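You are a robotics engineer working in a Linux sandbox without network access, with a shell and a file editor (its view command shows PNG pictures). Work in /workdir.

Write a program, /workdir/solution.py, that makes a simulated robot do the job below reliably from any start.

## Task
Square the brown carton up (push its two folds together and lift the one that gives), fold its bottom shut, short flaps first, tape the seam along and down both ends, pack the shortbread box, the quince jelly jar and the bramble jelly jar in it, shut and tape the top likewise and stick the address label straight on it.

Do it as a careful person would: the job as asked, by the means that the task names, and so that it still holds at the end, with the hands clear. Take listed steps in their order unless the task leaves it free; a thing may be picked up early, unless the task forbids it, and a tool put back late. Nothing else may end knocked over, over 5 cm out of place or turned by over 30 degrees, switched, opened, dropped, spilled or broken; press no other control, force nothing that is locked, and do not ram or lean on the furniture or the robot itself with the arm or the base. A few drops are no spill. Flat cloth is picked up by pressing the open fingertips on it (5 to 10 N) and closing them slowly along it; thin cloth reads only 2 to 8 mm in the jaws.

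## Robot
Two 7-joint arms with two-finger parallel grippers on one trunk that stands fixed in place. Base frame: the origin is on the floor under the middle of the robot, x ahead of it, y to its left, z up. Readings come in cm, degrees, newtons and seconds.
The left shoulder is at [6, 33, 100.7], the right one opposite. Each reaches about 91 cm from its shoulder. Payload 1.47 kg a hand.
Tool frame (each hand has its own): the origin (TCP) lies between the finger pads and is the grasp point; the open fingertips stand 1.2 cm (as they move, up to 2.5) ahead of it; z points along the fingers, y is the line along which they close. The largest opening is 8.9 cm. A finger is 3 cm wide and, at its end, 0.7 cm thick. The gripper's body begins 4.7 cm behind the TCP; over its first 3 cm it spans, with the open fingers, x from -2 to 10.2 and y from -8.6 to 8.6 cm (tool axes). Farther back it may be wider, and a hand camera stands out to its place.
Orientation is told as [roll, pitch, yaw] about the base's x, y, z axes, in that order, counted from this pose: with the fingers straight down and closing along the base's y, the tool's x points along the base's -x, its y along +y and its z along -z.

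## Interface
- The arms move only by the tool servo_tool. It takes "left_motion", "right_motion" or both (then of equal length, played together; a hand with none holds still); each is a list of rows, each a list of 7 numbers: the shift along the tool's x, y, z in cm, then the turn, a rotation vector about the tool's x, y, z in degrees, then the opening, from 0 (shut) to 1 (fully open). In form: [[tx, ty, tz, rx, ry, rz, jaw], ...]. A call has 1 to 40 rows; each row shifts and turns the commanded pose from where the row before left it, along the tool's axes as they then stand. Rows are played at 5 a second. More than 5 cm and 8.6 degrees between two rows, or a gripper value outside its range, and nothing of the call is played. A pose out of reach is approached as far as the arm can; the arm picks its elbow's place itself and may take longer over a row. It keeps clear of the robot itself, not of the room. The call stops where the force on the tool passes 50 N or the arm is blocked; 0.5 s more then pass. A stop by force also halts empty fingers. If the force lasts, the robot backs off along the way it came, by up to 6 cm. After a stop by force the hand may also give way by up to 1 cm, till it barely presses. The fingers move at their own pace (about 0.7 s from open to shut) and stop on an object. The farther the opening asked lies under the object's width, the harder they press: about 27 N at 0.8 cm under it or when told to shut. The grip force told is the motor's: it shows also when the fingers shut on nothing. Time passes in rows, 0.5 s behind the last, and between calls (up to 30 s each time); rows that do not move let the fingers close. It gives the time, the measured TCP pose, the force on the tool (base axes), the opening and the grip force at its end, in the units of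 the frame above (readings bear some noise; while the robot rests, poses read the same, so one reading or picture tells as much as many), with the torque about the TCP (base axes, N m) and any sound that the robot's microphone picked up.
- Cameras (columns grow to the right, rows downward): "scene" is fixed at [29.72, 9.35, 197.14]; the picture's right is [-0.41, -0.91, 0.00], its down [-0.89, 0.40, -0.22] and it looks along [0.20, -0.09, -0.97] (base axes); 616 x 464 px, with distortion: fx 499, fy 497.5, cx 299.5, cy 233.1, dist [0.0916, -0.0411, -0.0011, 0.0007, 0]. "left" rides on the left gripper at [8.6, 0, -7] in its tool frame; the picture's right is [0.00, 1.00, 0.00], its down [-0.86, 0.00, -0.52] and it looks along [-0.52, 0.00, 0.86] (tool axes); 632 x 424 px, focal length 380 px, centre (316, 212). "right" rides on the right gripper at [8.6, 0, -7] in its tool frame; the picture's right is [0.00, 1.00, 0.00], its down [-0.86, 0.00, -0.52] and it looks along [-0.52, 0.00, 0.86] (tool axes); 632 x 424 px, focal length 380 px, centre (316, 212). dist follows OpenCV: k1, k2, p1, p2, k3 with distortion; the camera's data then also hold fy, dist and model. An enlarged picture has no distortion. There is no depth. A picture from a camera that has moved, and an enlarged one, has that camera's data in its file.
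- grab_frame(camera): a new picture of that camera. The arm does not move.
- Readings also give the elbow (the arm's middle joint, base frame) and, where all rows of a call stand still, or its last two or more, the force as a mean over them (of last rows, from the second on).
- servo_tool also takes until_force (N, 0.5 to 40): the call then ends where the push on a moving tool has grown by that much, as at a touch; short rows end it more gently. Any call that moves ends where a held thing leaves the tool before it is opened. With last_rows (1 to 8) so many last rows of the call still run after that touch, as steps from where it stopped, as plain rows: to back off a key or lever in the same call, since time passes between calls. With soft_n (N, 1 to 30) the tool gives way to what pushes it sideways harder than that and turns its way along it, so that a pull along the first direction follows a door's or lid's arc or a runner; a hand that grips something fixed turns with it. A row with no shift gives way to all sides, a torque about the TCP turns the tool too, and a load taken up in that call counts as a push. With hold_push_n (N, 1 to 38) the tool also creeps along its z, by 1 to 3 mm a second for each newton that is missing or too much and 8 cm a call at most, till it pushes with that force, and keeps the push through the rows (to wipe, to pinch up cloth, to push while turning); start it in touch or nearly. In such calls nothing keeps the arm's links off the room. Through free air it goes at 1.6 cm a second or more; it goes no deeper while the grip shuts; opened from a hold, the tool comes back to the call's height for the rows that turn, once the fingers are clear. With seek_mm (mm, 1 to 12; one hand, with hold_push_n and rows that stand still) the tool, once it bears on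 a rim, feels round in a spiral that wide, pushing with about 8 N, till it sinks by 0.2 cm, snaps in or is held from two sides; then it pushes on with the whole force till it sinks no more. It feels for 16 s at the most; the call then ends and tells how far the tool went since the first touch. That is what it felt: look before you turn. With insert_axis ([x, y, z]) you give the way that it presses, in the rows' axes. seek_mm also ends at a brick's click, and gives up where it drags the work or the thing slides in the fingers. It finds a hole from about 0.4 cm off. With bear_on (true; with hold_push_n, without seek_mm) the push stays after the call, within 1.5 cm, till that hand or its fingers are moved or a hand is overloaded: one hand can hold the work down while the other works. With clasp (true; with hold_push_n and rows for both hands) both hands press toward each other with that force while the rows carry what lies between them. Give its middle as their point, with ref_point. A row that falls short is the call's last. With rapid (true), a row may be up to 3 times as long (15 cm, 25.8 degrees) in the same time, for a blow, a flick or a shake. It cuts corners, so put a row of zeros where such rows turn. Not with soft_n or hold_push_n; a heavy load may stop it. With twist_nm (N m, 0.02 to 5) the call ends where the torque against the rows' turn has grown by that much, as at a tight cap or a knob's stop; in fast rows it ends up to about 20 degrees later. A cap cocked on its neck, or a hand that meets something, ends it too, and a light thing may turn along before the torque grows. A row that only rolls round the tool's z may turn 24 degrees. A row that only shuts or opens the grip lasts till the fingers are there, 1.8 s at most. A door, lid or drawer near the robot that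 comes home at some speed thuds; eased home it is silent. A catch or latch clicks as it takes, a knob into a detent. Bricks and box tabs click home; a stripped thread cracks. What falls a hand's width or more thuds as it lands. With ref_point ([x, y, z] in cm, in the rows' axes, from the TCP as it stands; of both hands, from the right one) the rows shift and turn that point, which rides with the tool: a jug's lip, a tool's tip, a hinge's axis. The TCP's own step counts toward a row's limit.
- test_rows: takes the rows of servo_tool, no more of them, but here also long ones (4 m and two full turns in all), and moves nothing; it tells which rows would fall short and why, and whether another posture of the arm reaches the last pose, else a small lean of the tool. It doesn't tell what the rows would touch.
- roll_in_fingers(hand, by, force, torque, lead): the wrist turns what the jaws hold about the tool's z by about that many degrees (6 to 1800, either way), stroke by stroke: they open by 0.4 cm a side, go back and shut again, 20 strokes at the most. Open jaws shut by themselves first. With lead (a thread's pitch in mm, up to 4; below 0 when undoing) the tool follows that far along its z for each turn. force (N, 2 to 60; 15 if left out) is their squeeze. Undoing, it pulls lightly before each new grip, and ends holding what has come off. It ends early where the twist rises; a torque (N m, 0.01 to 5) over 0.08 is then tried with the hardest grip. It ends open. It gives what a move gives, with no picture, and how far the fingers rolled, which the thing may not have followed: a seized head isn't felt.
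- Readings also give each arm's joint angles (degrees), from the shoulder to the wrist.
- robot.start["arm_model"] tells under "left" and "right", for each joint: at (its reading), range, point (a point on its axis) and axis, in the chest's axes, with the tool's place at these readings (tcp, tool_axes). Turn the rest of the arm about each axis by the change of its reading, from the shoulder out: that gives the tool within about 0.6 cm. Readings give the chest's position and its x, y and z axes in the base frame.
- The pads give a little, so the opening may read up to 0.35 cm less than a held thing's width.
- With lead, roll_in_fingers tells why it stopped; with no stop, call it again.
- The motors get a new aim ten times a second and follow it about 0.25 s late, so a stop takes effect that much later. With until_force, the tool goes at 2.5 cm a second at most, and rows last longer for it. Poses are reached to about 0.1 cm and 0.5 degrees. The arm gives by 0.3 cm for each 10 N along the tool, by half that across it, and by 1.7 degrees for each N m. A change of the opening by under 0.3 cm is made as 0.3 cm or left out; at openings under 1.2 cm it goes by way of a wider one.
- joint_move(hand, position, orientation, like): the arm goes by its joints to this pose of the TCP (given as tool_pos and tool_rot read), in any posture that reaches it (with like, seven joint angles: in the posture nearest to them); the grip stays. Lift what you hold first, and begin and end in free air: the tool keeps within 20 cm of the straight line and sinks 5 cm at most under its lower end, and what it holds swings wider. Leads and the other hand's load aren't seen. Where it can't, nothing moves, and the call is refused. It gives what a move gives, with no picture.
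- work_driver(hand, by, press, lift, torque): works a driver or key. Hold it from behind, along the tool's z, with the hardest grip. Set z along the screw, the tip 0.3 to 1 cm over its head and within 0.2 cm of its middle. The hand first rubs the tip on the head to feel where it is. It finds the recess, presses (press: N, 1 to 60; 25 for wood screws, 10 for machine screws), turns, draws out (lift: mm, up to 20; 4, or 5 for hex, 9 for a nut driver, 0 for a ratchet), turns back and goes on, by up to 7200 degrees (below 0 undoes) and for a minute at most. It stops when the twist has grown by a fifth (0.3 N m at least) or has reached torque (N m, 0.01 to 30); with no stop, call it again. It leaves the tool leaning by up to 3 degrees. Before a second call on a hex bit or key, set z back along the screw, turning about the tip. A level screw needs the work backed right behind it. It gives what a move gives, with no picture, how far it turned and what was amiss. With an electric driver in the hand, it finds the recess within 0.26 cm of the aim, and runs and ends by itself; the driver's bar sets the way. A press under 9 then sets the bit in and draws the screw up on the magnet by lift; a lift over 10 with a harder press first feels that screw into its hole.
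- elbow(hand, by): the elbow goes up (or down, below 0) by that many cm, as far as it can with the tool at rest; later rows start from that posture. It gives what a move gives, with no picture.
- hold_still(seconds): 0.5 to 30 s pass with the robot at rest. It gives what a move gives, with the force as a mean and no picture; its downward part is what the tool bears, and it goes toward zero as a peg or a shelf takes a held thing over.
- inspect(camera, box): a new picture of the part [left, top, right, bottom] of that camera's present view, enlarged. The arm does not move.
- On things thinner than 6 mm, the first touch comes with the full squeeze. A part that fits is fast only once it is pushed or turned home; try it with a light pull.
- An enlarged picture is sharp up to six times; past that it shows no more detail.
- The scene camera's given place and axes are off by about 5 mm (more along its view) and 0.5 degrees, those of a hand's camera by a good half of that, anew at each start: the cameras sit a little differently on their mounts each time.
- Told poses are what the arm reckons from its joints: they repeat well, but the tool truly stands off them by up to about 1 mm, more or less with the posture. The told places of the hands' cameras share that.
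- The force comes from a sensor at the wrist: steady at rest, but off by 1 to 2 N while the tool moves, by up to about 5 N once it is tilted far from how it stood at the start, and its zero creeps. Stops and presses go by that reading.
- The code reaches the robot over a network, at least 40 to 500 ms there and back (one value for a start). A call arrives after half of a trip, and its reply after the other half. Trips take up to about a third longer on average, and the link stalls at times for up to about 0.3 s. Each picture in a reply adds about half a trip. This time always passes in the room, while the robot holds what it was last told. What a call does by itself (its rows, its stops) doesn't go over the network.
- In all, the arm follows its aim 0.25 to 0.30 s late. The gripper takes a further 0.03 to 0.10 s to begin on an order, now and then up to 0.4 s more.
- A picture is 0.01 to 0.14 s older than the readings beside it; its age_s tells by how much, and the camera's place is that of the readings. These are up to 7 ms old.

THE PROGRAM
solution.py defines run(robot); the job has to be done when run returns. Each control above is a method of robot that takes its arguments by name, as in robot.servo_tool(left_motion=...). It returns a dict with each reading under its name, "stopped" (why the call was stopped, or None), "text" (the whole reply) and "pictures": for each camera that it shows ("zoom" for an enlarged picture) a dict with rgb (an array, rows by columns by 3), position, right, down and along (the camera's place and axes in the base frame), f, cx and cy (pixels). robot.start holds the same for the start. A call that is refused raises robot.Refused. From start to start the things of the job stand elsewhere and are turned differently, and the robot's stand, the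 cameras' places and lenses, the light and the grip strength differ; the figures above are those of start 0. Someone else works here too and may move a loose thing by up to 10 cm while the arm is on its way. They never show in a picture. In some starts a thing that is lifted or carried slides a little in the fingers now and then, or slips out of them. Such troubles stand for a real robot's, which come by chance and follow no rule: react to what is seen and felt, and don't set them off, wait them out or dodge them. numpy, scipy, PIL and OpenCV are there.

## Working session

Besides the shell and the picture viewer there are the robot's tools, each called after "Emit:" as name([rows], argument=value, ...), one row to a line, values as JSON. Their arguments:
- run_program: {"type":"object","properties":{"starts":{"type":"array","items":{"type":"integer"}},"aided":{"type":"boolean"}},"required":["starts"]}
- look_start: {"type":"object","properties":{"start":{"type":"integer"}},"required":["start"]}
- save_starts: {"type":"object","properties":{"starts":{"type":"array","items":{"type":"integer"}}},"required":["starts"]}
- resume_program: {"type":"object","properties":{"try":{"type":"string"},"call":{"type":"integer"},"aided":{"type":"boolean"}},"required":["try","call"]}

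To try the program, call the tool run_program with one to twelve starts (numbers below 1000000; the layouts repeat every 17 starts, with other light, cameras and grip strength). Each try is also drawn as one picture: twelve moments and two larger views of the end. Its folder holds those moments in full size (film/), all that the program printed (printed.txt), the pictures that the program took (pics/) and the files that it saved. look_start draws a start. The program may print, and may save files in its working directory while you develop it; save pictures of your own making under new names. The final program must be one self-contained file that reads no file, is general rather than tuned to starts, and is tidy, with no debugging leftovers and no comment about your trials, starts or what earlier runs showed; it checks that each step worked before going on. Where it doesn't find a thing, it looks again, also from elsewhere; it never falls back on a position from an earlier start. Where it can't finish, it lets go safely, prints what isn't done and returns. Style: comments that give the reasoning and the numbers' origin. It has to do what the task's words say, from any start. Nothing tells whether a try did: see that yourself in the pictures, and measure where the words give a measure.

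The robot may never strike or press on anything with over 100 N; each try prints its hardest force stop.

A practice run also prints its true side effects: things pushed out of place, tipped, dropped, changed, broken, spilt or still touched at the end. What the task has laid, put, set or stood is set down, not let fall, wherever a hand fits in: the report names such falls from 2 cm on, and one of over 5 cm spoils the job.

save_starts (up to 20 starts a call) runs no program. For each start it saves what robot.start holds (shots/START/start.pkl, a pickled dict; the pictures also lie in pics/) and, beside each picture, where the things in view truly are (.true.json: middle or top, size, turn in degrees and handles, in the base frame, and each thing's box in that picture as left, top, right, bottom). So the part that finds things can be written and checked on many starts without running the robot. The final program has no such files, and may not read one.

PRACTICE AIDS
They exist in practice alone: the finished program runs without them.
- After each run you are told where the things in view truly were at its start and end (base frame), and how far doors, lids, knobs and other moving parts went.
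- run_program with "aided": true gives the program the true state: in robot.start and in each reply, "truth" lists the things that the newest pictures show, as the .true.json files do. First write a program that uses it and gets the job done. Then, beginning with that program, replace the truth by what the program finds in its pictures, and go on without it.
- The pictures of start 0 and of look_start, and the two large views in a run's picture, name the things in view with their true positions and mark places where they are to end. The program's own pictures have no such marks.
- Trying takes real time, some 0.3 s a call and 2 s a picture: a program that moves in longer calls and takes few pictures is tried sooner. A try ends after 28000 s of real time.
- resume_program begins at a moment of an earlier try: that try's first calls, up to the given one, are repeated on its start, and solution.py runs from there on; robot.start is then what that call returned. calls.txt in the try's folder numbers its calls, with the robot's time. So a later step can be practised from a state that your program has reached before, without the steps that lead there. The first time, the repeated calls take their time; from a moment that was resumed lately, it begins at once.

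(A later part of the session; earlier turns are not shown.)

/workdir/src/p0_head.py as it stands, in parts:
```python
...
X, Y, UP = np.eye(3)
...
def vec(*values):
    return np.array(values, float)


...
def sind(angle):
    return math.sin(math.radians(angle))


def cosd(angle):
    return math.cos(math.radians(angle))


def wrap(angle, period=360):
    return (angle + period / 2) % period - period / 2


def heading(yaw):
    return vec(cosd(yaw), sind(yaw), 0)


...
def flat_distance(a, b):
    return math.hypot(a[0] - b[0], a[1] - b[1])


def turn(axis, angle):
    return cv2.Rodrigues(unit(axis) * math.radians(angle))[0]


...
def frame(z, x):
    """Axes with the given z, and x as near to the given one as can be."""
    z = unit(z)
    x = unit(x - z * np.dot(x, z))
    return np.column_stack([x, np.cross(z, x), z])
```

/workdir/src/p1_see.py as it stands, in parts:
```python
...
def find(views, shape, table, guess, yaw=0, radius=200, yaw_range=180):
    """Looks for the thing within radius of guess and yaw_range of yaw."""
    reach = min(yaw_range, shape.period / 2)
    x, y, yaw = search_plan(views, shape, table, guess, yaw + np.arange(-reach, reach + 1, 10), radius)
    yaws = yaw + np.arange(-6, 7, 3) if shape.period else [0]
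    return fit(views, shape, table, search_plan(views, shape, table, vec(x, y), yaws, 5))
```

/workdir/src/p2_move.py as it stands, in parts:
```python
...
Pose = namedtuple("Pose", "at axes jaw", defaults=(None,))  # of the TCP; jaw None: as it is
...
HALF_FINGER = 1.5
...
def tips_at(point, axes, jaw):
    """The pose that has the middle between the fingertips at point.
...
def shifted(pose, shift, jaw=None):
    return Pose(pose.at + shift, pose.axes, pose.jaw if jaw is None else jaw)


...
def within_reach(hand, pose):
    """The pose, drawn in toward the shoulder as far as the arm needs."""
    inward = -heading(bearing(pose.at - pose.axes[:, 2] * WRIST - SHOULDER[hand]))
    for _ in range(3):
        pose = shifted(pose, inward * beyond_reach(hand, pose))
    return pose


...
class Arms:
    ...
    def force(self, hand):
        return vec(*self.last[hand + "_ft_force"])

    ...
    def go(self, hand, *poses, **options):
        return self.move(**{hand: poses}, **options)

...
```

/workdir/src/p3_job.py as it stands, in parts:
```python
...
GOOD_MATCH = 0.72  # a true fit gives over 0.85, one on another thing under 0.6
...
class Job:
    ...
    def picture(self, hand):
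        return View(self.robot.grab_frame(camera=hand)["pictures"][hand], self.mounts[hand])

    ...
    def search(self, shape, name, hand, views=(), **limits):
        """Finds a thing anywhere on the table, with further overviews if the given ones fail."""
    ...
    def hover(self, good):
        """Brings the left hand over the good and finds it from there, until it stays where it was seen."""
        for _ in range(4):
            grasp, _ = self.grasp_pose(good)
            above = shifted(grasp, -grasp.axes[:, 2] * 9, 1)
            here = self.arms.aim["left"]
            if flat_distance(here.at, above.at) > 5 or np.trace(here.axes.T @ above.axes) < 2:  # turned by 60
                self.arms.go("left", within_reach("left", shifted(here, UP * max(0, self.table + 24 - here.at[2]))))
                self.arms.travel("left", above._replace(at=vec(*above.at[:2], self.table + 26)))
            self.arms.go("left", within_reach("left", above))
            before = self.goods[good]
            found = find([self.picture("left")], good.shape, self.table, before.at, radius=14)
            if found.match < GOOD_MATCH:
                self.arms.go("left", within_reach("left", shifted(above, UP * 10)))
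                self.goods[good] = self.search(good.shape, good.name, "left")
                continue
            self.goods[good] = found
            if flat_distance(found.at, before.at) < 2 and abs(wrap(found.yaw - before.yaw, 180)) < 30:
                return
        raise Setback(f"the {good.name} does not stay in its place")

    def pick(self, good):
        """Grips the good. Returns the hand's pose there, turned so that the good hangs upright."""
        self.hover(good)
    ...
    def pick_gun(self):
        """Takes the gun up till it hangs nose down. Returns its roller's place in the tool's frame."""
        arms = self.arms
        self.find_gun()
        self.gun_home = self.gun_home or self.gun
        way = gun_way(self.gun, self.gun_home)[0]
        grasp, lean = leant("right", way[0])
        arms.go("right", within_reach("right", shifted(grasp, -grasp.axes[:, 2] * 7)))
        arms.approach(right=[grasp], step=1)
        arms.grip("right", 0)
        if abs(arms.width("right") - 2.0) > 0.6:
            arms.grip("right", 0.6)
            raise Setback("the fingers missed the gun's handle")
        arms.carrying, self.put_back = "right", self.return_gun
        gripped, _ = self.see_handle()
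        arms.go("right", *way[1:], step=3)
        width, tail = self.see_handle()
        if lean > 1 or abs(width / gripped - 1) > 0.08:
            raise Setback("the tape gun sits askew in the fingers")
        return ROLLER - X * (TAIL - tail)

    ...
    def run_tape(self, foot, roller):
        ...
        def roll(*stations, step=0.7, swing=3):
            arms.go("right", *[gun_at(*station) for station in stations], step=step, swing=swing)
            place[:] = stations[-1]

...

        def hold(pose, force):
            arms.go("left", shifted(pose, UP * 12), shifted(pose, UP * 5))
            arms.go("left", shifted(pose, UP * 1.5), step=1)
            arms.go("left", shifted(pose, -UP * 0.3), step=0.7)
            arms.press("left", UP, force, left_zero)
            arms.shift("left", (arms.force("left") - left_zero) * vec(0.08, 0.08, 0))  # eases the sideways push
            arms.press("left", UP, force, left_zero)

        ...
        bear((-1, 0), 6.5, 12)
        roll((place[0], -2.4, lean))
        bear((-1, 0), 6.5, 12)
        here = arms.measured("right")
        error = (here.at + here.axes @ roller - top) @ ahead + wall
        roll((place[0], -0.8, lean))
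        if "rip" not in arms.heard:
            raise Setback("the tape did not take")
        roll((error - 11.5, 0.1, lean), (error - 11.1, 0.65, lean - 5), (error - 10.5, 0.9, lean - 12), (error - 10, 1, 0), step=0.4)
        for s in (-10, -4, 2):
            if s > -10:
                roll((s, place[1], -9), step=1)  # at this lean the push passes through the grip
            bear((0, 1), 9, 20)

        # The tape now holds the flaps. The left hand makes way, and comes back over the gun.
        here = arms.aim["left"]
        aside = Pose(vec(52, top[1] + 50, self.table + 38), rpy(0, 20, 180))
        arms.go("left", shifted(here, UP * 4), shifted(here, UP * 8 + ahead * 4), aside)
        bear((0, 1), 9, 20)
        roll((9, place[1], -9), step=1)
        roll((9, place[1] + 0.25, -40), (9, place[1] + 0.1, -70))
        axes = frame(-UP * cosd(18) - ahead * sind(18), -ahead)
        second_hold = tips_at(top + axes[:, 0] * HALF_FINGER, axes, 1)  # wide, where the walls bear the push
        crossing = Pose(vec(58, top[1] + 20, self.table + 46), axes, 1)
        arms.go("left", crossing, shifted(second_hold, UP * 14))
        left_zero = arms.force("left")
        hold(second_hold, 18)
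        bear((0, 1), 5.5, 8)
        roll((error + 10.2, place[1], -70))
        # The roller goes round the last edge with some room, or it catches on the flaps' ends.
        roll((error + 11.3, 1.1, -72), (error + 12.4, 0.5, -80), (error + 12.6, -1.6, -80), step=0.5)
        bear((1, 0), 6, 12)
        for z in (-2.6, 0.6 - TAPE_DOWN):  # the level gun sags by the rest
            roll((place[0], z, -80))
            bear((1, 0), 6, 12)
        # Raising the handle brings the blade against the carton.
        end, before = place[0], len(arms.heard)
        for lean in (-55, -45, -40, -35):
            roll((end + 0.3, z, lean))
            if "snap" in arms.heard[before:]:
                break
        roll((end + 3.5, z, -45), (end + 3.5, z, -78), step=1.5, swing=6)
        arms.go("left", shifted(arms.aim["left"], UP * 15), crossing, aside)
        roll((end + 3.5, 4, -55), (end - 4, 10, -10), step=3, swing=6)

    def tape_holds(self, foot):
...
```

```bash
cd /workdir; grep HANDLE runs/080_start*/log.txt | sed 's/runs.080_start//; s/.log.txt: *HANDLE//' | tr '\n' ';' | cut -c1-3500; echo; src/lg 080:33 222 243 | grep -v "bear\|hold" | cut -c1-150; src/lg 080:33 236 243 | cut -c1-150 | tail -9
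```

```text
18 [138.0, 8.7] [-6.6, 1.7, 0.2, 2.8, -0.1, 0.2];18 [139.65, 8.7] [-6.7, 1.8, 0.1, 2.6, 0.0, 0.1];18 [135.3, 8.7] [-6.6, 1.7, 0.2, 2.7, -0.0, 0.3];18 [137.05, 8.7] [-6.6, 1.7, 0.2, 2.7, 0.1, 0.2];21 [144.65, 8.7] [-6.5, 1.7, 0.3, 2.8, 0.0, 0.3];21 [141.25, 8.7] [-6.6, 1.7, 0.2, 2.7, 0.0, 0.2];21 [145.3, 8.7] [-6.6, 1.7, 0.2, 2.8, -0.0, 0.2];21 [168.1, 8.07] [-6.8, 1.7, 1.0, 2.4, -0.1, -0.1];21 [146.15, 8.7] [-6.6, 1.7, 0.2, 2.8, 0.0, 0.2];21 [167.25, 8.22] [-6.8, 1.7, 1.0, 2.5, -0.0, -0.1];21 [145.95, 8.7] [-6.4, 1.8, 0.2, 3.0, -0.0, 0.2];21 [141.8, 8.7] [-6.7, 1.8, 0.7, 2.6, -0.0, 0.4];23 [130.3, 8.7] [-6.6, 1.7, 0.2, 2.7, 0.0, 0.2];23 [130.2, 8.7] [-6.6, 1.7, 0.2, 2.8, 0.1, 0.2];23 [129.55, 8.7] [-6.6, 1.7, 0.2, 2.8, 0.0, 0.2];23 [129.35, 8.7] [-6.6, 1.7, 0.2, 2.7, 0.0, 0.3];24 [133.45, 8.7] [-6.7, 1.7, 0.3, 2.7, -0.1, 0.3];24 [134.95, 8.27] [-6.8, 1.7, 0.2, 2.5, -0.0, 0.2];25 [136.85, 8.7] [-6.7, 1.7, 0.2, 2.7, 0.1, 0.1];25 [147.2, 7.86] [-6.8, 1.9, 0.8, 2.6, 0.1, 0.1];25 [136.1, 8.7] [-6.7, 1.8, 0.1, 2.6, 0.0, 0.1];25 [133.05, 8.25] [-6.6, 1.9, 0.1, 2.8, 0.2, 0.2];25 [137.25, 8.7] [-6.7, 1.7, 0.1, 2.6, -0.0, 0.1];25 [133.75, 8.7] [-6.6, 1.9, 0.1, 2.8, 0.1, 0.2];31 [126.1, 8.7] [-6.4, 1.8, 0.2, 2.9, -0.1, 0.2];31 [127.75, 8.7] [-6.5, 1.8, 0.4, 2.9, 0.1, 0.3];31 [127.45, 8.7] [-6.4, 1.8, 0.2, 2.9, 0.0, 0.2];31 [128.85, 8.7] [-6.5, 1.8, 0.1, 2.8, 0.1, 0.2];32 [141.7, 8.7] [-6.6, 1.8, 0.3, 2.7, 0.1, 0.3];32 [142.9, 8.7] [-6.7, 1.7, 0.2, 2.7, -0.0, 0.3];33 [132.4, 8.7] [-6.8, 1.7, 0.2, 2.6, -0.1, 0.2];33 [147.05, 8.05] [-6.9, 1.7, 0.8, 2.4, -0.0, 0.0];33 [130.5, 8.7] [-6.6, 1.7, 0.3, 2.7, -0.1, 0.3];33 [130.6, 8.7] [-6.6, 1.8, 0.4, 2.7, -0.0, 0.4];33 [133.0, 8.7] [-6.8, 1.6, 0.2, 2.5, -0.1, 0.1];33 [133.1, 8.7] [-6.8, 1.8, 0.2, 2.6, 0.1, 0.2];33 [131.6, 8.7]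 [-6.9, 1.7, 0.1, 2.5, -0.0, 0.2];33 [132.7, 8.7] [-6.8, 1.8, 0.2, 2.5, 0.0, 0.2];

227 [588] run_tape:1402 R 76.1,-34.1,104.5 F 0,-0,-4 w2.2
228 [591] run_tape:1403 R 77.3,-35.1,92.9 F -0,-0,-4 w2.2
229 [593] run_tape:1404 R 76.5,-33.5,92.8 F 0,-0,-4 w2.2
232 [596] run_tape:1408 R 75.7,-33.3,94.6 F 2,-5,-4 w2.2 heard: rip
234 [599] run_tape:1412 R 75.6,-33.3,96.2 F 2,-5,-4 w2.2 heard: rip
235 [608] run_tape:1415 R 70.9,-24.2,106.4 F 3,-5,-4 w2.4 heard: rip
236 [614] run_tape:1415 R 67.6,-17.4,111.2 F 1,-3,-2 w2.3
243 [622] withdraw:825 L 56.3,5.7,96.1 F -0,0,0 w4.4 stopped in row 3 (left hand): the held thing left the tool
236 [614] run_tape:1415 R 67.6,-17.4,111.2 F 1,-3,-2 w2.3
237 [615] bear:1382 R 67.6,-17.5,110.8 F 2,-4,-2 w2.3 heard: rip
238 [616] bear:1382 R 67.7,-17.5,110.3 F 2,-4,-4 w2.3
239 [617] bear:1382 R 67.6,-17.5,109.8 F 2,-4,-4 w2.3
240 [618] bear:1382 R 67.6,-17.5,109.5 F 2,-4,-4 w2.3
241 [619] bear:1382 R 67.6,-17.5,109.0 F 2,-4,-4 w2.3 heard: rip
242 [620] bear:1382 R 67.6,-17.5,108.6 F 2,-4,-4 w2.3
!!  Setback what was to be pressed gave way ['action:1491', 'run_tape:1419', 'bear:1382', 'press:571']
243 [622] withdraw:825 L 56.3,5.7,96.1 F -0,0,0 w4.4 stopped in row 3 (left hand): the held thing left the tool
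```

```bash
cd /workdir; src/lg 080:33 318 366 | grep -v "hold\|HANDLE" | cut -c1-110 | awk '!/bear/ || NR%3==0'; grep -n "PIC.*tape_holds" runs/080_start33/log.txt
```

```text
318 [821] run_tape:1402 R 75.8,-34.0,104.4 F -0,-0,-4 w2.2
319 [823] run_tape:1403 R 77.2,-35.1,92.7 F 0,-0,-4 w2.2
320 [825] run_tape:1404 R 76.4,-33.5,92.7 F 0,-0,-4 w2.2
323 [828] bear:1382 R 76.0,-33.1,92.8 F 3,-6,-3 w2.2
324 [830] run_tape:1408 R 75.4,-33.2,94.6 F 2,-5,-4 w2.2 heard: rip
326 [832] run_tape:1412 R 75.3,-33.2,96.2 F 2,-5,-4 w2.2 heard: rip
327 [842] run_tape:1415 R 70.7,-23.9,106.3 F 2,-5,-4 w2.5 heard: rip
328 [847] run_tape:1415 R 67.3,-17.2,111.1 F 1,-4,-1 w2.3 heard: rip, rip
329 [848] bear:1382 R 67.3,-17.3,111.1 F 1,-4,3 w2.3
332 [852] bear:1382 R 67.4,-17.3,111.0 F 1,-4,4 w2.3
333 [854] run_tape:1418 R 63.2,-9.0,111.2 F 2,-4,5 w3.0
334 [857] run_tape:1418 R 60.4,-3.3,111.8 F 1,-2,11 w2.2 heard: rip, rip
335 [858] bear:1382 R 60.3,-3.2,111.8 F 1,-1,7 w2.2
337 [861] run_tape:1424 L 56.0,5.7,97.9 F 0,0,-0 w4.4 stopped in row 3 (left hand): the held thing left the to
338 [865] run_tape:1424 L 52.0,44.9,112.0 F 0,-0,0 w4.4 R 60.4,-3.4,111.8 F -1,0,7 w2.2
340 [869] run_tape:1426 R 57.5,2.7,111.7 F 0,-2,6 w2.2 heard: rip
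341 [876] run_tape:1427 R 49.3,18.9,100.3 F -0,-0,0 w2.2
342 [880] run_tape:1431 L 62.0,-6.1,105.1 F 0,0,0 w8.8
352 [893] run_tape:1435 R 48.8,19.9,100.2 F 0,-1,1 w2.2 heard: rip
353 [897] run_tape:1437 R 46.9,23.6,94.6 F -3,5,6 w2.4
354 [899] run_tape:1440 R 46.8,23.6,93.6 F -3,6,5 w2.5
355 [900] bear:1382 R 46.9,23.6,93.6 F -3,5,5 w2.5
356 [901] run_tape:1440 R 46.8,23.7,92.6 F -3,6,5 w2.7
357 [905] run_tape:1445 R 48.9,19.8,100.5 F -1,-1,8 w2.9
358 [907] run_tape:1445 R 50.3,17.1,102.9 F -1,1,8 w3.0 heard: rip
359 [908] run_tape:1445 R 50.8,16.0,103.9 F -2,2,9 w3.1
360 [910] run_tape:1445 R 51.0,15.4,104.7 F -5,9,10 w3.2 right hand out of reach, approached as far as the arm
361 [913] run_tape:1448 R 45.7,26.2,93.1 F -0,-0,-4 w2.2 heard: rip
362 [918] run_tape:1449 L 51.9,44.9,112.0 F -0,-0,-0 w8.8
363 [922] run_tape:1450 R 58.0,1.7,119.2 F -0,0,-4 w2.2 heard: snap
364 [926] return_gun:1345 R 66.1,-42.5,117.6 F 0,-0,-4 w2.2
365 [935] return_gun:1348 R 57.8,-49.0,91.1 F -0,-1,-4 w2.2
366 [938] return_gun:1348 R 65.1,-46.7,76.8 F -3,-2,16 w2.2
226:165 PIC v165_left tape_holds:1457
229:168 PIC v168_right tape_holds:1457
382:281 PIC v281_left tape_holds:1457
385:284 PIC v284_right tape_holds:1457
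522:397 PIC v397_left tape_holds:1457
525:400 PIC v400_right tape_holds:1457
663:514 PIC v514_left tape_holds:1457
666:517 PIC v517_right tape_holds:1457
```

```bash
cd /workdir; cat > dev/ed.py <<'E'
class Ed:
    def __init__(s, p): s.p = '/workdir/src/' + p; s.s = open(s.p).read()
    def __enter__(s): return s.rep
    def rep(s, a, b):
        assert s.s.count(a) == 1, (a, s.s.count(a)); s.s = s.s.replace(a, b)
    def __exit__(s, t, *a):
        if not t: open(s.p, 'w').write(s.s)
E
python - <<'E'
exec(open('/workdir/dev/ed.py').read())
with Ed('p3_job.py') as rep:
    rep('''        def hold(pose, force):
            arms.go("left", shifted(pose, UP * 12), shifted(pose, UP * 5))
''','''        def get_past(normal, *wider):
            """The roller may catch on the flaps' ends at an edge, and then has to go round it wider."""
            for _ in range(3):
                if (arms.force("right") - zero) @ normal > 3.5:
                    roll(place + wider)

        def hold(pose, force):
            arms.go("left", within_reach("left", shifted(pose, UP * 12)), shifted(pose, UP * 5))
''')
    rep('''        roll((error - 11.5, 0.1, lean), (error - 11.1, 0.65, lean - 5), (error - 10.5, 0.9, lean - 12), (error - 10, 1, 0), step=0.4)
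''','''        # The push tips the carton, whose near end rises by up to 0.7 cm.
        roll((error - 11.6, 0.1, lean), (error - 11.3, 1, lean - 5), (error - 10.5, 1.6, lean - 10), step=0.4)
        get_past(-ahead, 0, 0.6, 0)
        roll((error - 10, place[1] - 0.3, 0))
''')
    rep('''        axes = frame(-UP * cosd(18) - ahead * sind(18), -ahead)
        second_hold = tips_at(top + axes[:, 0] * HALF_FINGER, axes, 1)  # wide, where the walls bear the push
        crossing = Pose(vec(58, top[1] + 20, self.table + 46), axes, 1)
        arms.go("left", crossing, shifted(second_hold, UP * 14))
''','''        # Wide, where the walls bear the push, and steep, to leave the gun room for the cut.
        axes = frame(-UP * cosd(10) - ahead * sind(10), -ahead)
        second_hold = tips_at(top - ahead * 2 + axes[:, 0] * HALF_FINGER, axes, 1)
        above_hold = within_reach("left", shifted(second_hold, UP * 14))
        crossing = Pose(vec(58, top[1] + 20, self.table + 46), turn(np.cross(UP, ahead), 8) @ axes, 1)
        arms.go("left", crossing, above_hold)
''')
    rep('''        # The roller goes round the last edge with some room, or it catches on the flaps' ends.
        roll((error + 11.3, 1.1, -72), (error + 12.4, 0.5, -80), (error + 12.6, -1.6, -80), step=0.5)
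''','''        roll((error + 11.3, 1.1, -72), (error + 12.4, 0.5, -80), (error + 12.6, -1.6, -80), step=0.5)
        get_past(UP, 0.7, 0, 0)
''')
    rep('''        roll((end + 3.5, z, -45), (end + 3.5, z, -78), step=1.5, swing=6)
        arms.go("left", shifted(arms.aim["left"], UP * 15), crossing, aside)
        roll((end + 3.5, 4, -55), (end - 4, 10, -10), step=3, swing=6)
''','''        # The handle sinks to let the left hand by; farther out, the right wrist meets the left shoulder.
        roll((end + 1.5, z, -45), (end + 1.5, z, -62), step=1.5, swing=6)
        arms.go("left", above_hold, crossing, aside)
        roll((end + 2, z, -45), (end + 2, 5, -30), (end - 4, 10, -10), step=3, swing=6)
''')
    rep('''abs(width / gripped - 1) > 0.08''','''abs(width / gripped - 1) > 0.055''')
    rep('''            self.arms.go("left", within_reach("left", above))
            before = self.goods[good]
            found = find([self.picture("left")], good.shape, self.table, before.at, radius=14)
            if found.match < GOOD_MATCH:
                self.arms.go("left", within_reach("left", shifted(above, UP * 10)))
                self.goods[good] = self.search(good.shape, good.name, "left")
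                continue
            self.goods[good] = found
            if flat_distance(found.at, before.at) < 2 and abs(wrap(found.yaw - before.yaw, 180)) < 30:
                return
''','''            self.arms.go("left", within_reach("left", above))
            before = self.goods[good]
            found = find([self.picture("left")], good.shape, self.table, before.at, radius=14)
            raised = within_reach("left", shifted(above, UP * 10))
            for aside in (10, -10):  # glare on its top moves with the camera
                if found.match < GOOD_MATCH:
                    self.arms.go("left", raised, within_reach("left", shifted(raised, raised.axes[:, 1] * aside)))
                    found = find([self.picture("left")], good.shape, self.table, before.at, radius=14)
                    self.arms.go("left", raised)
            self.goods[good] = found if found.match > GOOD_MATCH else self.search(good.shape, good.name, "left")
            if (self.goods[good] is found and flat_distance(found.at, before.at) < 2
                    and abs(wrap(found.yaw - before.yaw, 180)) < 30):
                return
''')
E
python - <<'E'
exec(open('/workdir/src/p0_head.py').read())
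ahead=heading(125); a=frame(-UP*cosd(10)-ahead*sind(10),-ahead); print((turn(np.cross(UP,ahead),8)@a)[:,2], frame(-UP*cosd(18)-ahead*sind(18),-ahead)[:,2])
E
src/mk
```

```text
[ 0.17724487 -0.2531319  -0.95105652] [ 0.17724487 -0.2531319  -0.95105652]
```

Emit:
run_program(starts=[24,32,33,26,27,28,29,30], aided=true)

```text
start 24: the program ran to its end; ended at 1535 s after 704 calls; force stops 0; side effects: none; picture: runs/081_start24/film.png
truly, at the start (base frame, cm): brown carton middle [61.8, 20.3, 74.2], turned -75.0 degrees; shortbread box middle [75.4, 40.4, 76.2], turned -26.0 degrees; brown carton inside top [58.0, 19.3, 80.3], turned -75.0 degrees; quince jelly jar middle [62.7, 39.0, 77.0], turned -6.0 degrees; bramble jelly jar middle [57.9, 55.7, 77.0], turned -175.0 degrees; address label middle [66.7, -32.0, 81.5], turned -125.0 degrees; brown carton back bottom flap middle [57.5, 6.8, 75.0], turned to 0.0 degrees (shut 90.0, open 0.0); brown carton left bottom flap middle [53.6, 22.8, 74.8], turned to 0.0 degrees (shut 90.0, open 0.0); brown carton front bottom flap middle [54.4, 18.4, 74.2], turned to 0.0 degrees (shut 90.0, open 0.0); brown carton left wall middle [60.6, 24.7, 74.8], turned to 2.0 degrees (shut 90.0, open 0.0); brown carton back wall middle [64.9, 8.8, 75.0], turned to 178.0 degrees (shut 90.0, open 0.0); red tape gun middle [71.9, -13.8, 76.9], turned 5.0 degrees; brown carton left top flap middle [67.6, 26.6, 74.8], turned to 0.0 degrees (shut 90.0, open 0.0); brown carton back top flap middle [72.3, 10.8, 75.0], turned to 0.0 degrees (shut 90.0, open 0.0); brown carton front top flap middle [69.2, 22.3, 74.2], turned to 0.0 degrees (shut 90.0, open 0.0); label stand middle [68.9, -33.5, 77.7], turned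 -125.0 degrees
truly, at the end (base frame, cm): brown carton middle [67.8, 14.6, 78.7], turned -90.0 degrees; address label middle [58.6, 14.4, 83.5], turned -1.0 degrees; brown carton left top flap middle [61.6, 22.2, 82.9], turned to 89.7 degrees (shut 90.0, open 0.0); brown carton back top flap middle [58.5, 14.6, 83.3], turned to 90.1 degrees (shut 90.0, open 0.0); brown carton left wall middle [61.5, 25.3, 78.7], turned to 89.7 degrees (shut 90.0, open 0.0); brown carton front top flap middle [64.7, 14.6, 83.3], turned to 90.1 degrees (shut 90.0, open 0.0); brown carton back wall middle [55.4, 14.5, 78.7], turned to 90.3 degrees (shut 90.0, open 0.0); label stand middle [68.9, -33.5, 77.7], turned -125.0 degrees; brown carton right top flap middle [61.6, 7.0, 82.9], turned to 89.7 degrees (shut 90.0, open 0.0); brown carton right wall middle [61.6, 3.9, 78.7], turned to 89.7 degrees (shut 90.0, open 0.0); red tape gun middle [72.0, -13.9, 76.9], turned 5.0 degrees
truly, parts that move: brown carton back bottom flap turns from 90 (shut) to 0 (open) degrees: 0 at the start, 0 to 91.5 on the way, 90 at the end; brown carton left bottom flap turns from 90 (shut) to 0 (open) degrees: 0 at the start, 0 to 113.9 on the way, 89.6 at the end; brown carton front bottom flap turns from 90 (shut) to 0 (open) degrees: 0 at the start, 0 to 90.5 on the way, 90 at the end; brown carton left wall turns from 90 (shut) to 0 (open) degrees: 2 at the start, 2 to 135 on the way, 89.7 at the end; brown carton back wall turns from 90 (shut) to 0 (open) degrees: 178 at the start, 45 to 178 on the way, 90.3 at the end; brown carton left top flap turns from 90 (shut) to 0 (open) degrees: 0 at the start, -1.7 to 114.7 on the way, 89.7 at the end; brown carton back top flap turns from 90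 (shut) to 0 (open) degrees: 0 at the start, -2.6 to 90.4 on the way, 90.1 at the end; brown carton front top flap turns from 90 (shut) to 0 (open) degrees: 0 at the start, 0 to 91.9 on the way, 90.1 at the end
The carton is packed, taped and labelled.

start 32: the program ran to its end; ended at 1309 s after 639 calls; force stops 0; side effects: none; picture: runs/081_start32/film.png
truly, at the start (base frame, cm): brown carton middle [69.1, 20.0, 74.2], turned -120.0 degrees; shortbread box middle [74.0, 40.6, 76.2], turned 155.0 degrees; brown carton inside top [65.7, 22.0, 80.3], turned -120.0 degrees; quince jelly jar middle [59.2, 42.4, 77.0], turned -111.0 degrees; bramble jelly jar middle [63.5, 53.9, 77.0], turned 61.0 degrees; address label middle [73.9, -29.9, 81.5], turned -111.0 degrees; brown carton right bottom flap middle [54.6, 9.3, 74.4], turned to -0.0 degrees (shut 90.0, open 0.0); brown carton right wall middle [60.9, 5.7, 74.4], turned to 2.0 degrees (shut 90.0, open 0.0); brown carton back wall middle [63.2, 9.6, 75.0], turned to 178.0 degrees (shut 90.0, open 0.0); brown carton back bottom flap middle [56.5, 13.4, 75.0], turned to 0.0 degrees (shut 90.0, open 0.0); brown carton right top flap middle [67.2, 2.1, 74.4], turned to -0.0 degrees (shut 90.0, open 0.0); brown carton back top flap middle [69.8, 5.8, 75.0], turned to 0.0 degrees (shut 90.0, open 0.0); brown carton left bottom flap middle [65.1, 27.5, 74.8], turned to 0.0 degrees (shut 90.0, open 0.0); brown carton front bottom flap middle [62.5, 23.8, 74.2], turned to 0.0 degrees (shut 90.0, open 0.0); red tape gun middle [71.9, -13.8, 76.9], turned 5.0 degrees; brown carton front top flap middle [75.8, 16.2, 74.2], turned to 0.0 degrees (shut 90.0, open 0.0)
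truly, at the end (base frame, cm): brown carton middle [67.8, 14.9, 78.7], turned -90.0 degrees; address label middle [58.7, 14.8, 83.5], turned 0.0 degrees; brown carton left top flap middle [61.6, 22.5, 82.9], turned to 89.7 degrees (shut 90.0, open 0.0); brown carton back top flap middle [58.5, 14.8, 83.3], turned to 90.1 degrees (shut 90.0, open 0.0); brown carton left wall middle [61.5, 25.6, 78.7], turned to 89.7 degrees (shut 90.0, open 0.0); brown carton front top flap middle [64.7, 14.9, 83.3], turned to 90.1 degrees (shut 90.0, open 0.0); brown carton back wall middle [55.4, 14.8, 78.7], turned to 90.3 degrees (shut 90.0, open 0.0); brown carton right top flap middle [61.6, 7.3, 82.9], turned to 89.7 degrees (shut 90.0, open 0.0); label stand middle [76.4, -30.9, 77.7], turned -111.0 degrees; brown carton right wall middle [61.6, 4.2, 78.7], turned to 89.7 degrees (shut 90.0, open 0.0); red tape gun middle [73.4, -13.7, 76.9], turned 4.0 degrees
truly, parts that move: brown carton right bottom flap turns from 90 (shut) to 0 (open) degrees: -0 at the start, -0 to 113.5 on the way, 89.6 at the end; brown carton right wall turns from 90 (shut) to 0 (open) degrees: 2 at the start, 2 to 89.8 on the way, 89.7 at the end; brown carton back wall turns from 90 (shut) to 0 (open) degrees: 178 at the start, 45 to 178 on the way, 90.3 at the end; brown carton back bottom flap turns from 90 (shut) to 0 (open) degrees: 0 at the start, 0 to 91.4 on the way, 90 at the end; brown carton right top flap turns from 90 (shut) to 0 (open) degrees: -0 at the start, -0.8 to 113.7 on the way, 89.7 at the end; brown carton back top flap turns from 90 (shut) to 0 (open) degrees: 0 at the start, -3.9 to 90.5 on the way, 90.1 at the end; brown carton left bottom flap turns from 90 (shut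) to 0 (open) degrees: 0 at the start, 0 to 114.7 on the way, 89.6 at the end; brown carton front bottom flap turns from 90 (shut) to 0 (open) degrees: 0 at the start, 0 to 90.5 on the way, 90 at the end
The carton is packed, taped and labelled.

start 33: the program ran to its end; ended at 1681 s after 675 calls; force stops 0; side effects: none; picture: runs/081_start33/film.png
truly, at the start (base frame, cm): shortbread box middle [64.9, 14.6, 76.2], turned -12.0 degrees; brown carton inside top [60.5, -12.8, 80.3], turned -119.0 degrees; quince jelly jar middle [68.5, 5.4, 77.0], turned -150.0 degrees; bramble jelly jar middle [69.6, 27.0, 77.0], turned -109.0 degrees; address label middle [59.7, -60.7, 81.5], turned -87.0 degrees; brown carton back bottom flap middle [51.5, -21.4, 75.0], turned to 0.0 degrees (shut 90.0, open 0.0); brown carton back wall middle [58.1, -25.2, 75.0], turned to 178.0 degrees (shut 90.0, open 0.0); brown carton front bottom flap middle [57.3, -11.0, 74.2], turned to 0.0 degrees (shut 90.0, open 0.0); brown carton left bottom flap middle [59.9, -7.2, 74.8], turned to 0.0 degrees (shut 90.0, open 0.0); brown carton back top flap middle [64.7, -28.9, 75.0], turned to 0.0 degrees (shut 90.0, open 0.0); brown carton left wall middle [66.2, -10.8, 74.8], turned to 2.0 degrees (shut 90.0, open 0.0)
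truly, at the end (base frame, cm): brown carton middle [67.8, -5.0, 78.7], turned -90.0 degrees; address label middle [58.7, -5.0, 83.5], turned 0.0 degrees; brown carton right top flap middle [61.7, -12.7, 82.9], turned to 89.7 degrees (shut 90.0, open 0.0); brown carton right wall middle [61.7, -15.8, 78.7], turned to 89.7 degrees (shut 90.0, open 0.0); brown carton back top flap middle [58.5, -5.1, 83.3], turned to 90.1 degrees (shut 90.0, open 0.0); brown carton front top flap middle [64.8, -5.0, 83.3], turned to 90.1 degrees (shut 90.0, open 0.0); red tape gun middle [72.1, -43.8, 76.9], turned 4.0 degrees; brown carton left top flap middle [61.6, 2.5, 82.9], turned to 89.7 degrees (shut 90.0, open 0.0); brown carton back wall middle [55.5, -5.1, 78.7], turned to 90.3 degrees (shut 90.0, open 0.0); brown carton left wall middle [61.6, 5.6, 78.7], turned to 89.7 degrees (shut 90.0, open 0.0); label stand middle [62.4, -60.6, 77.7], turned -87.0 degrees
truly, parts that move: brown carton back bottom flap turns from 90 (shut) to 0 (open) degrees: 0 at the start, 0 to 91.5 on the way, 90 at the end; brown carton back wall turns from 90 (shut) to 0 (open) degrees: 178 at the start, 45 to 178 on the way, 90.3 at the end; brown carton front bottom flap turns from 90 (shut) to 0 (open) degrees: 0 at the start, 0 to 90.5 on the way, 90 at the end; brown carton left bottom flap turns from 90 (shut) to 0 (open) degrees: 0 at the start, 0 to 113.6 on the way, 89.6 at the end; brown carton back top flap turns from 90 (shut) to 0 (open) degrees: 0 at the start, -1.6 to 90.5 on the way, 90.1 at the end; brown carton left wall turns from 90 (shut) to 0 (open) degrees: 2 at the start, 2 to 135 on the way, 89.7 at the end; brown carton front top flap turns from 90 (shut) to 0 (open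) degrees: 0 at the start, 0 to 91.8 on the way, 90.1 at the end; brown carton left top flap turns from 90 (shut) to 0 (open) degrees: 0 at the start, -4 to 113.9 on the way, 89.7 at the end
The carton is packed, taped and labelled.

start 26: the program ran to its end; ended at 908 s after 483 calls; force stops 0; side effects: none; picture: runs/081_start26/film.png
truly, at the start (base frame, cm): brown carton middle [63.1, 8.6, 74.2], turned -84.0 degrees; shortbread box middle [75.5, 30.1, 76.2], turned -141.0 degrees; brown carton inside top [59.2, 8.2, 80.3], turned -84.0 degrees; quince jelly jar middle [63.8, 24.5, 77.0], turned -90.0 degrees; bramble jelly jar middle [60.6, 37.9, 77.0], turned -154.0 degrees; address label middle [65.4, -40.3, 81.5], turned -126.0 degrees; brown carton back bottom flap middle [56.8, -4.1, 75.0], turned to 0.0 degrees (shut 90.0, open 0.0); brown carton front bottom flap middle [55.5, 7.8, 74.2], turned to 0.0 degrees (shut 90.0, open 0.0); brown carton back wall middle [64.4, -3.3, 75.0], turned to 178.0 degrees (shut 90.0, open 0.0); brown carton left bottom flap middle [55.5, 12.4, 74.8], turned to 0.0 degrees (shut 90.0, open 0.0); brown carton left wall middle [62.7, 13.1, 74.8], turned to 2.0 degrees (shut 90.0, open 0.0); brown carton back top flap middle [72.0, -2.5, 75.0], turned to 0.0 degrees (shut 90.0, open 0.0); brown carton front top flap middle [70.7, 9.4, 74.2], turned to 0.0 degrees (shut 90.0, open 0.0); red tape gun middle [71.9, -23.8, 76.9], turned 5.0 degrees; brown carton left top flap middle [69.9, 13.8, 74.8], turned to 0.0 degrees (shut 90.0, open 0.0)
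truly, at the end (base frame, cm): brown carton middle [67.2, 4.4, 78.7], turned -90.0 degrees; shortbread box middle [75.5, 30.1, 76.2], turned -141.0 degrees; brown carton inside top [61.0, 4.4, 74.8], turned -90.0 degrees; quince jelly jar middle [69.5, 40.0, 77.0], turned -90.0 degrees; bramble jelly jar middle [60.6, 37.9, 77.0], turned -154.0 degrees; address label middle [65.4, -40.3, 81.5], turned -126.0 degrees; brown carton left top flap middle [61.0, 15.1, 86.0], turned to 0.0 degrees (shut 90.0, open 0.0); brown carton left wall middle [61.0, 15.1, 78.7], turned to 89.7 degrees (shut 90.0, open 0.0); brown carton right top flap middle [61.1, -6.3, 86.0], turned to -0.0 degrees (shut 90.0, open 0.0); brown carton back top flap middle [54.9, 4.4, 86.4], turned to 1.3 degrees (shut 90.0, open 0.0); label stand middle [67.6, -41.9, 77.7], turned -126.0 degrees; brown carton front top flap middle [67.2, 4.4, 86.4], turned to 0.5 degrees (shut 90.0, open 0.0); red tape gun middle [72.2, -24.0, 76.9], turned 5.0 degrees; brown carton left bottom flap middle [61.0, 12.0, 74.6], turned to 89.9 degrees (shut 90.0, open 0.0); brown carton right wall middle [61.0, -6.3, 78.7], turned to 89.7 degrees (shut 90.0, open 0.0); brown carton back wall middle [54.9, 4.4, 78.7], turned to 90.3 degrees (shut 90.0, open 0.0)
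truly, parts that move: brown carton back bottom flap turns from 90 (shut) to 0 (open) degrees: 0 at the start, 0 to 91.6 on the way, 90.2 at the end; brown carton front bottom flap turns from 90 (shut) to 0 (open) degrees: 0 at the start, 0 to 90.5 on the way, 90.2 at the end; brown carton back wall turns from 90 (shut) to 0 (open) degrees: 178 at the start, 45 to 178 on the way, 90.3 at the end; brown carton left bottom flap turns from 90 (shut) to 0 (open) degrees: 0 at the start, 0 to 114 on the way, 89.9 at the end; brown carton left wall turns from 90 (shut) to 0 (open) degrees: 2 at the start, 2 to 135 on the way, 89.7 at the end; brown carton back top flap turns from 90 (shut) to 0 (open) degrees: 0 at the start, -3.3 to 2 on the way, 1.3 at the end; brown carton front top flap turns from 90 (shut) to 0 (open) degrees: 0 at the start, -0.4 to 4.6 on the way, 0.5 at the end; brown carton left top flap turns from 90 (shut) to 0 (open) degrees: 0 at the start, 0 to 0 on the way, 0 at the end
Stopped, since the shortbread box does not stay in its place. Not done: packing, folding the top, taping the top, sticking the label on.

start 27: the program ran to its end; ended at 1355 s after 654 calls; force stops 0; side effects: none; picture: runs/081_start27/film.png
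truly, at the start (base frame, cm): brown carton middle [69.6, 13.1, 74.2], turned -93.0 degrees; shortbread box middle [74.4, 40.1, 76.2], turned 44.0 degrees; brown carton inside top [65.7, 13.2, 80.3], turned -93.0 degrees; quince jelly jar middle [71.7, 29.5, 77.0], turned 78.0 degrees; bramble jelly jar middle [59.6, 46.8, 77.0], turned 139.0 degrees; address label middle [72.6, -37.1, 81.5], turned -77.0 degrees; brown carton back bottom flap middle [61.4, 1.4, 75.0], turned to 0.0 degrees (shut 90.0, open 0.0); brown carton back wall middle [69.1, 1.1, 75.0], turned to 178.0 degrees (shut 90.0, open 0.0); brown carton front bottom flap middle [62.0, 13.4, 74.2], turned to 0.0 degrees (shut 90.0, open 0.0); red tape gun middle [71.9, -18.8, 76.9], turned 5.0 degrees; brown carton left bottom flap middle [62.6, 17.9, 74.8], turned to 0.0 degrees (shut 90.0, open 0.0); brown carton back top flap middle [76.7, 0.7, 75.0], turned to 0.0 degrees (shut 90.0, open 0.0); brown carton left wall middle [69.8, 17.6, 74.8], turned to 2.0 degrees (shut 90.0, open 0.0)
truly, at the end (base frame, cm): brown carton middle [67.8, 9.9, 78.7], turned -90.0 degrees; address label middle [58.6, 9.3, 83.5], turned 0.0 degrees; brown carton left top flap middle [61.6, 17.5, 82.9], turned to 89.7 degrees (shut 90.0, open 0.0); brown carton left wall middle [61.6, 20.6, 78.7], turned to 89.7 degrees (shut 90.0, open 0.0); brown carton back top flap middle [58.5, 9.9, 83.3], turned to 90.1 degrees (shut 90.0, open 0.0); brown carton front top flap middle [64.7, 9.9, 83.3], turned to 90.1 degrees (shut 90.0, open 0.0); brown carton back wall middle [55.4, 9.9, 78.7], turned to 90.3 degrees (shut 90.0, open 0.0); label stand middle [75.2, -36.5, 77.7], turned -77.0 degrees; red tape gun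 middle [72.1, -18.7, 76.9], turned 5.0 degrees; brown carton right top flap middle [61.6, 2.3, 82.9], turned to 89.7 degrees (shut 90.0, open 0.0); brown carton right wall middle [61.6, -0.8, 78.7], turned to 89.7 degrees (shut 90.0, open 0.0)
truly, parts that move: brown carton back bottom flap turns from 90 (shut) to 0 (open) degrees: 0 at the start, 0 to 91.8 on the way, 90 at the end; brown carton back wall turns from 90 (shut) to 0 (open) degrees: 178 at the start, 45 to 178 on the way, 90.3 at the end; brown carton front bottom flap turns from 90 (shut) to 0 (open) degrees: 0 at the start, 0 to 90.5 on the way, 90 at the end; brown carton left bottom flap turns from 90 (shut) to 0 (open) degrees: 0 at the start, 0 to 113.9 on the way, 89.6 at the end; brown carton back top flap turns from 90 (shut) to 0 (open) degrees: 0 at the start, -5.5 to 90.5 on the way, 90.1 at the end; brown carton left wall turns from 90 (shut) to 0 (open) degrees: 2 at the start, 2 to 135 on the way, 89.7 at the end; brown carton left top flap turns from 90 (shut) to 0 (open) degrees: 0 at the start, -2.8 to 114.6 on the way, 89.7 at the end; brown carton front top flap turns from 90 (shut) to 0 (open) degrees: 0 at the start, -0.1 to 91.8 on the way, 90.1 at the end
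The carton is packed, taped and labelled.

start 28: the program ran to its end; ended at 956 s after 395 calls; force stops 0; side effects: none; picture: runs/081_start28/film.png
truly, at the start (base frame, cm): brown carton middle [63.3, 10.5, 74.2], turned -78.0 degrees; shortbread box middle [75.7, 28.1, 76.2], turned -73.0 degrees; brown carton inside top [59.4, 9.7, 80.3], turned -78.0 degrees; quince jelly jar middle [62.1, 31.0, 77.0], turned -106.0 degrees; bramble jelly jar middle [61.1, 40.5, 77.0], turned 42.0 degrees; address label middle [59.4, -41.9, 81.5], turned -114.0 degrees; brown carton back bottom flap middle [58.3, -2.8, 75.0], turned to 0.0 degrees (shut 90.0, open 0.0); brown carton front bottom flap middle [55.8, 8.9, 74.2], turned to 0.0 degrees (shut 90.0, open 0.0); brown carton back wall middle [65.7, -1.3, 75.0], turned to 178.0 degrees (shut 90.0, open 0.0); brown carton left bottom flap middle [55.3, 13.4, 74.8], turned to 0.0 degrees (shut 90.0, open 0.0); brown carton left wall middle [62.4, 14.9, 74.8], turned to 2.0 degrees (shut 90.0, open 0.0); brown carton back top flap middle [73.2, 0.3, 75.0], turned to 0.0 degrees (shut 90.0, open 0.0); red tape gun middle [71.9, -23.8, 76.9], turned 5.0 degrees; brown carton front top flap middle [70.8, 12.0, 74.2], turned to 0.0 degrees (shut 90.0, open 0.0); brown carton left top flap middle [69.5, 16.4, 74.8], turned to 0.0 degrees (shut 90.0, open 0.0)
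truly, at the end (base frame, cm): brown carton middle [67.1, 4.0, 78.7], turned -89.0 degrees; shortbread box middle [61.2, 0.9, 76.8], turned 1.0 degrees; quince jelly jar middle [64.1, 6.9, 77.5], turned -110.0 degrees; bramble jelly jar middle [62.3, 34.4, 76.6], turned 15.0 degrees; address label middle [59.4, -41.9, 81.5], turned -114.0 degrees; brown carton left top flap middle [60.8, 14.7, 86.0], turned to -1.4 degrees (shut 90.0, open 0.0); brown carton right top flap middle [61.1, -6.8, 86.0], turned to -1.5 degrees (shut 90.0, open 0.0); brown carton left wall middle [60.8, 14.6, 78.7], turned to 89.8 degrees (shut 90.0, open 0.0); label stand middle [61.9, -43.0, 77.7], turned -114.0 degrees; brown carton back top flap middle [54.8, 3.8, 86.4], turned to 1.0 degrees (shut 90.0, open 0.0); brown carton front top flap middle [67.1, 4.0, 86.4], turned to 0.3 degrees (shut 90.0, open 0.0); red tape gun middle [72.1, -24.0, 76.9], turned 5.0 degrees; brown carton right wall middle [61.1, -6.8, 78.7], turned to 89.8 degrees (shut 90.0, open 0.0); brown carton back wall middle [54.8, 3.8, 78.7], turned to 90.2 degrees (shut 90.0, open 0.0); brown carton back bottom flap middle [57.8, 3.9, 74.2], turned to 90.1 degrees (shut 90.0, open 0.0)
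truly, parts that move: brown carton back bottom flap turns from 90 (shut) to 0 (open) degrees: 0 at the start, 0 to 91.6 on the way, 90.1 at the end; brown carton front bottom flap turns from 90 (shut) to 0 (open) degrees: 0 at the start, 0 to 90.5 on the way, 90.2 at the end; brown carton back wall turns from 90 (shut) to 0 (open) degrees: 178 at the start, 45 to 178 on the way, 90.2 at the end; brown carton left bottom flap turns from 90 (shut) to 0 (open) degrees: 0 at the start, 0 to 114.2 on the way, 89.8 at the end; brown carton left wall turns from 90 (shut) to 0 (open) degrees: 2 at the start, 2 to 135 on the way, 89.8 at the end; brown carton back top flap turns from 90 (shut) to 0 (open) degrees: 0 at the start, -4.8 to 2.5 on the way, 1 at the end; brown carton front top flap turns from 90 (shut) to 0 (open) degrees: 0 at the start, 0 to 5.8 on the way, 0.3 at the end; brown carton left top flap turns from 90 (shut) to 0 (open) degrees: 0 at the start, -1.4 to 0 on the way, -1.4 at the end
Stopped, since the bramble jelly jar is not to be seen. Not done: packing, folding the top, taping the top, sticking the label on.

start 29: the program ran to its end; ended at 100 s after 48 calls; force stops 0; side effects: none; picture: runs/081_start29/film.png
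truly, at the start (base frame, cm): brown carton middle [63.1, 5.5, 74.2], turned -93.0 degrees; shortbread box middle [80.2, 31.0, 76.2], turned -96.0 degrees; brown carton inside top [59.1, 5.7, 80.3], turned -93.0 degrees; quince jelly jar middle [64.6, 27.2, 77.0], turned -2.0 degrees; bramble jelly jar middle [59.7, 41.1, 77.0], turned 84.0 degrees; address label middle [76.6, -40.1, 81.5], turned -84.0 degrees; brown carton back bottom flap middle [54.7, -6.1, 75.0], turned to 0.0 degrees (shut 90.0, open 0.0); brown carton back wall middle [62.3, -6.5, 75.0], turned to 178.0 degrees (shut 90.0, open 0.0); brown carton front bottom flap middle [55.4, 5.9, 74.2], turned to 0.0 degrees (shut 90.0, open 0.0); brown carton left bottom flap middle [56.1, 10.4, 74.8], turned to 0.0 degrees (shut 90.0, open 0.0); brown carton back top flap middle [70.0, -7.0, 75.0], turned to 0.0 degrees (shut 90.0, open 0.0); brown carton left wall middle [63.3, 10.0, 74.8], turned to 2.0 degrees (shut 90.0, open 0.0); red tape gun middle [71.9, -23.8, 76.9], turned 5.0 degrees; brown carton front top flap middle [70.7, 5.0, 74.2], turned to 0.0 degrees (shut 90.0, open 0.0); brown carton left top flap middle [70.6, 9.5, 74.8], turned to 0.0 degrees (shut 90.0, open 0.0)
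truly, at the end (base frame, cm): brown carton middle [63.1, 5.5, 74.2], turned -93.0 degrees; shortbread box middle [93.2, 26.8, 76.2], turned -93.0 degrees; brown carton inside top [59.1, 5.7, 80.3], turned -93.0 degrees; quince jelly jar middle [64.6, 27.2, 77.0], turned -2.0 degrees; bramble jelly jar middle [59.7, 41.1, 77.0], turned 84.0 degrees; address label middle [76.6, -40.1, 81.5], turned -84.0 degrees; red tape gun middle [71.9, -23.8, 76.9], turned 5.0 degrees; brown carton left bottom flap middle [56.1, 10.4, 74.8], turned to 0.0 degrees (shut 90.0, open 0.0); brown carton right bottom flap middle [54.8, -10.6, 74.4], turned to -0.0 degrees (shut 90.0, open 0.0); brown carton right wall middle [62.1, -11.0, 74.4], turned to 2.0 degrees (shut 90.0, open 0.0); brown carton left wall middle [63.3, 10.0, 74.8], turned to 2.0 degrees (shut 90.0, open 0.0); label stand middle [79.3, -39.8, 77.7], turned -84.0 degrees; brown carton back bottom flap middle [54.7, -6.1, 75.0], turned to 0.0 degrees (shut 90.0, open 0.0); brown carton back wall middle [62.3, -6.5, 75.0], turned to 178.0 degrees (shut 90.0, open 0.0); brown carton front bottom flap middle [55.4, 5.9, 74.2], turned to 0.0 degrees (shut 90.0, open 0.0); brown carton left top flap middle [70.6, 9.5, 74.8], turned to 0.0 degrees (shut 90.0, open 0.0)
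truly, parts that move: brown carton back bottom flap turns from 90 (shut) to 0 (open) degrees: 0 at the start, 0 to 0 on the way, 0 at the end; brown carton back wall turns from 90 (shut) to 0 (open) degrees: 178 at the start, 178 to 178 on the way, 178 at the end; brown carton front bottom flap turns from 90 (shut) to 0 (open) degrees: 0 at the start, 0 to 0 on the way, 0 at the end; brown carton left bottom flap turns from 90 (shut) to 0 (open) degrees: 0 at the start, 0 to 0 on the way, 0 at the end; brown carton back top flap turns from 90 (shut) to 0 (open) degrees: 0 at the start, 0 to 0 on the way, 0 at the end; brown carton left wall turns from 90 (shut) to 0 (open) degrees: 2 at the start, 2 to 2 on the way, 2 at the end; brown carton front top flap turns from 90 (shut) to 0 (open) degrees: 0 at the start, 0 to 0 on the way, 0 at the end; brown carton left top flap turns from 90 (shut) to 0 (open) degrees: 0 at the start, 0 to 0 on the way, 0 at the end
Stopped, since the fingers missed the shortbread box. Not done: finding the things, squaring the carton, folding the bottom, taping the bottom, packing, folding the top, taping the top, sticking the label on.

start 30: the program ran to its end; ended at 1337 s after 636 calls; force stops 0; side effects: none; picture: runs/081_start30/film.png
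truly, at the start (base frame, cm): brown carton middle [69.0, 15.5, 74.2], turned -103.0 degrees; shortbread box middle [78.0, 35.6, 76.2], turned 115.0 degrees; brown carton inside top [65.2, 16.4, 80.3], turned -103.0 degrees; quince jelly jar middle [63.5, 36.3, 77.0], turned 1.0 degrees; bramble jelly jar middle [57.3, 51.8, 77.0], turned -129.0 degrees; address label middle [61.2, -36.4, 81.5], turned -59.0 degrees; brown carton right bottom flap middle [58.3, 1.1, 74.4], turned to -0.0 degrees (shut 90.0, open 0.0); brown carton back bottom flap middle [58.9, 5.6, 75.0], turned to 0.0 degrees (shut 90.0, open 0.0); brown carton back wall middle [66.4, 3.9, 75.0], turned to 178.0 degrees (shut 90.0, open 0.0); brown carton left bottom flap middle [63.0, 21.6, 74.8], turned to 0.0 degrees (shut 90.0, open 0.0); brown carton front bottom flap middle [61.6, 17.2, 74.2], turned to 0.0 degrees (shut 90.0, open 0.0); brown carton back top flap middle [73.8, 2.2, 75.0], turned to 0.0 degrees (shut 90.0, open 0.0); red tape gun middle [71.9, -18.8, 76.9], turned 5.0 degrees; brown carton left wall middle [70.0, 19.9, 74.8], turned to 2.0 degrees (shut 90.0, open 0.0); label stand middle [63.5, -35.0, 77.7], turned -59.0 degrees; brown carton front top flap middle [76.5, 13.8, 74.2], turned to 0.0 degrees (shut 90.0, open 0.0)
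truly, at the end (base frame, cm): brown carton middle [67.9, 9.5, 78.7], turned -90.0 degrees; address label middle [58.7, 9.2, 83.5], turned 0.0 degrees; brown carton left top flap middle [61.8, 17.2, 82.9], turned to 89.7 degrees (shut 90.0, open 0.0); brown carton left wall middle [61.8, 20.2, 78.7], turned to 89.6 degrees (shut 90.0, open 0.0); label stand middle [63.5, -35.0, 77.7], turned -59.0 degrees; brown carton back top flap middle [58.6, 9.5, 83.3], turned to 90.1 degrees (shut 90.0, open 0.0); brown carton front top flap middle [64.9, 9.6, 83.3], turned to 90.1 degrees (shut 90.0, open 0.0); brown carton back wall middle [55.6, 9.5, 78.7], turned to 90.4 degrees (shut 90.0, open 0.0); red tape gun middle [71.6, -18.1, 76.9], turned 6.0 degrees; brown carton right top flap middle [61.7, 1.9, 82.9], turned to 89.7 degrees (shut 90.0, open 0.0); brown carton right wall middle [61.7, -1.1, 78.7], turned to 89.6 degrees (shut 90.0, open 0.0)
truly, parts that move: brown carton right bottom flap turns from 90 (shut) to 0 (open) degrees: -0 at the start, -0 to 113.9 on the way, 89.6 at the end; brown carton back bottom flap turns from 90 (shut) to 0 (open) degrees: 0 at the start, 0 to 91.5 on the way, 90 at the end; brown carton back wall turns from 90 (shut) to 0 (open) degrees: 178 at the start, 45 to 178 on the way, 90.4 at the end; brown carton left bottom flap turns from 90 (shut) to 0 (open) degrees: 0 at the start, 0 to 114.3 on the way, 89.6 at the end; brown carton front bottom flap turns from 90 (shut) to 0 (open) degrees: 0 at the start, 0 to 90.5 on the way, 90 at the end; brown carton back top flap turns from 90 (shut) to 0 (open) degrees: 0 at the start, -6.9 to 90.5 on the way, 90.1 at the end; brown carton left wall turns from 90 (shut) to 0 (open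) degrees: 2 at the start, 2 to 135 on the way, 89.6 at the end; brown carton front top flap turns from 90 (shut) to 0 (open) degrees: 0 at the start, 0 to 91.4 on the way, 90.1 at the end
The carton is packed, taped and labelled.
```

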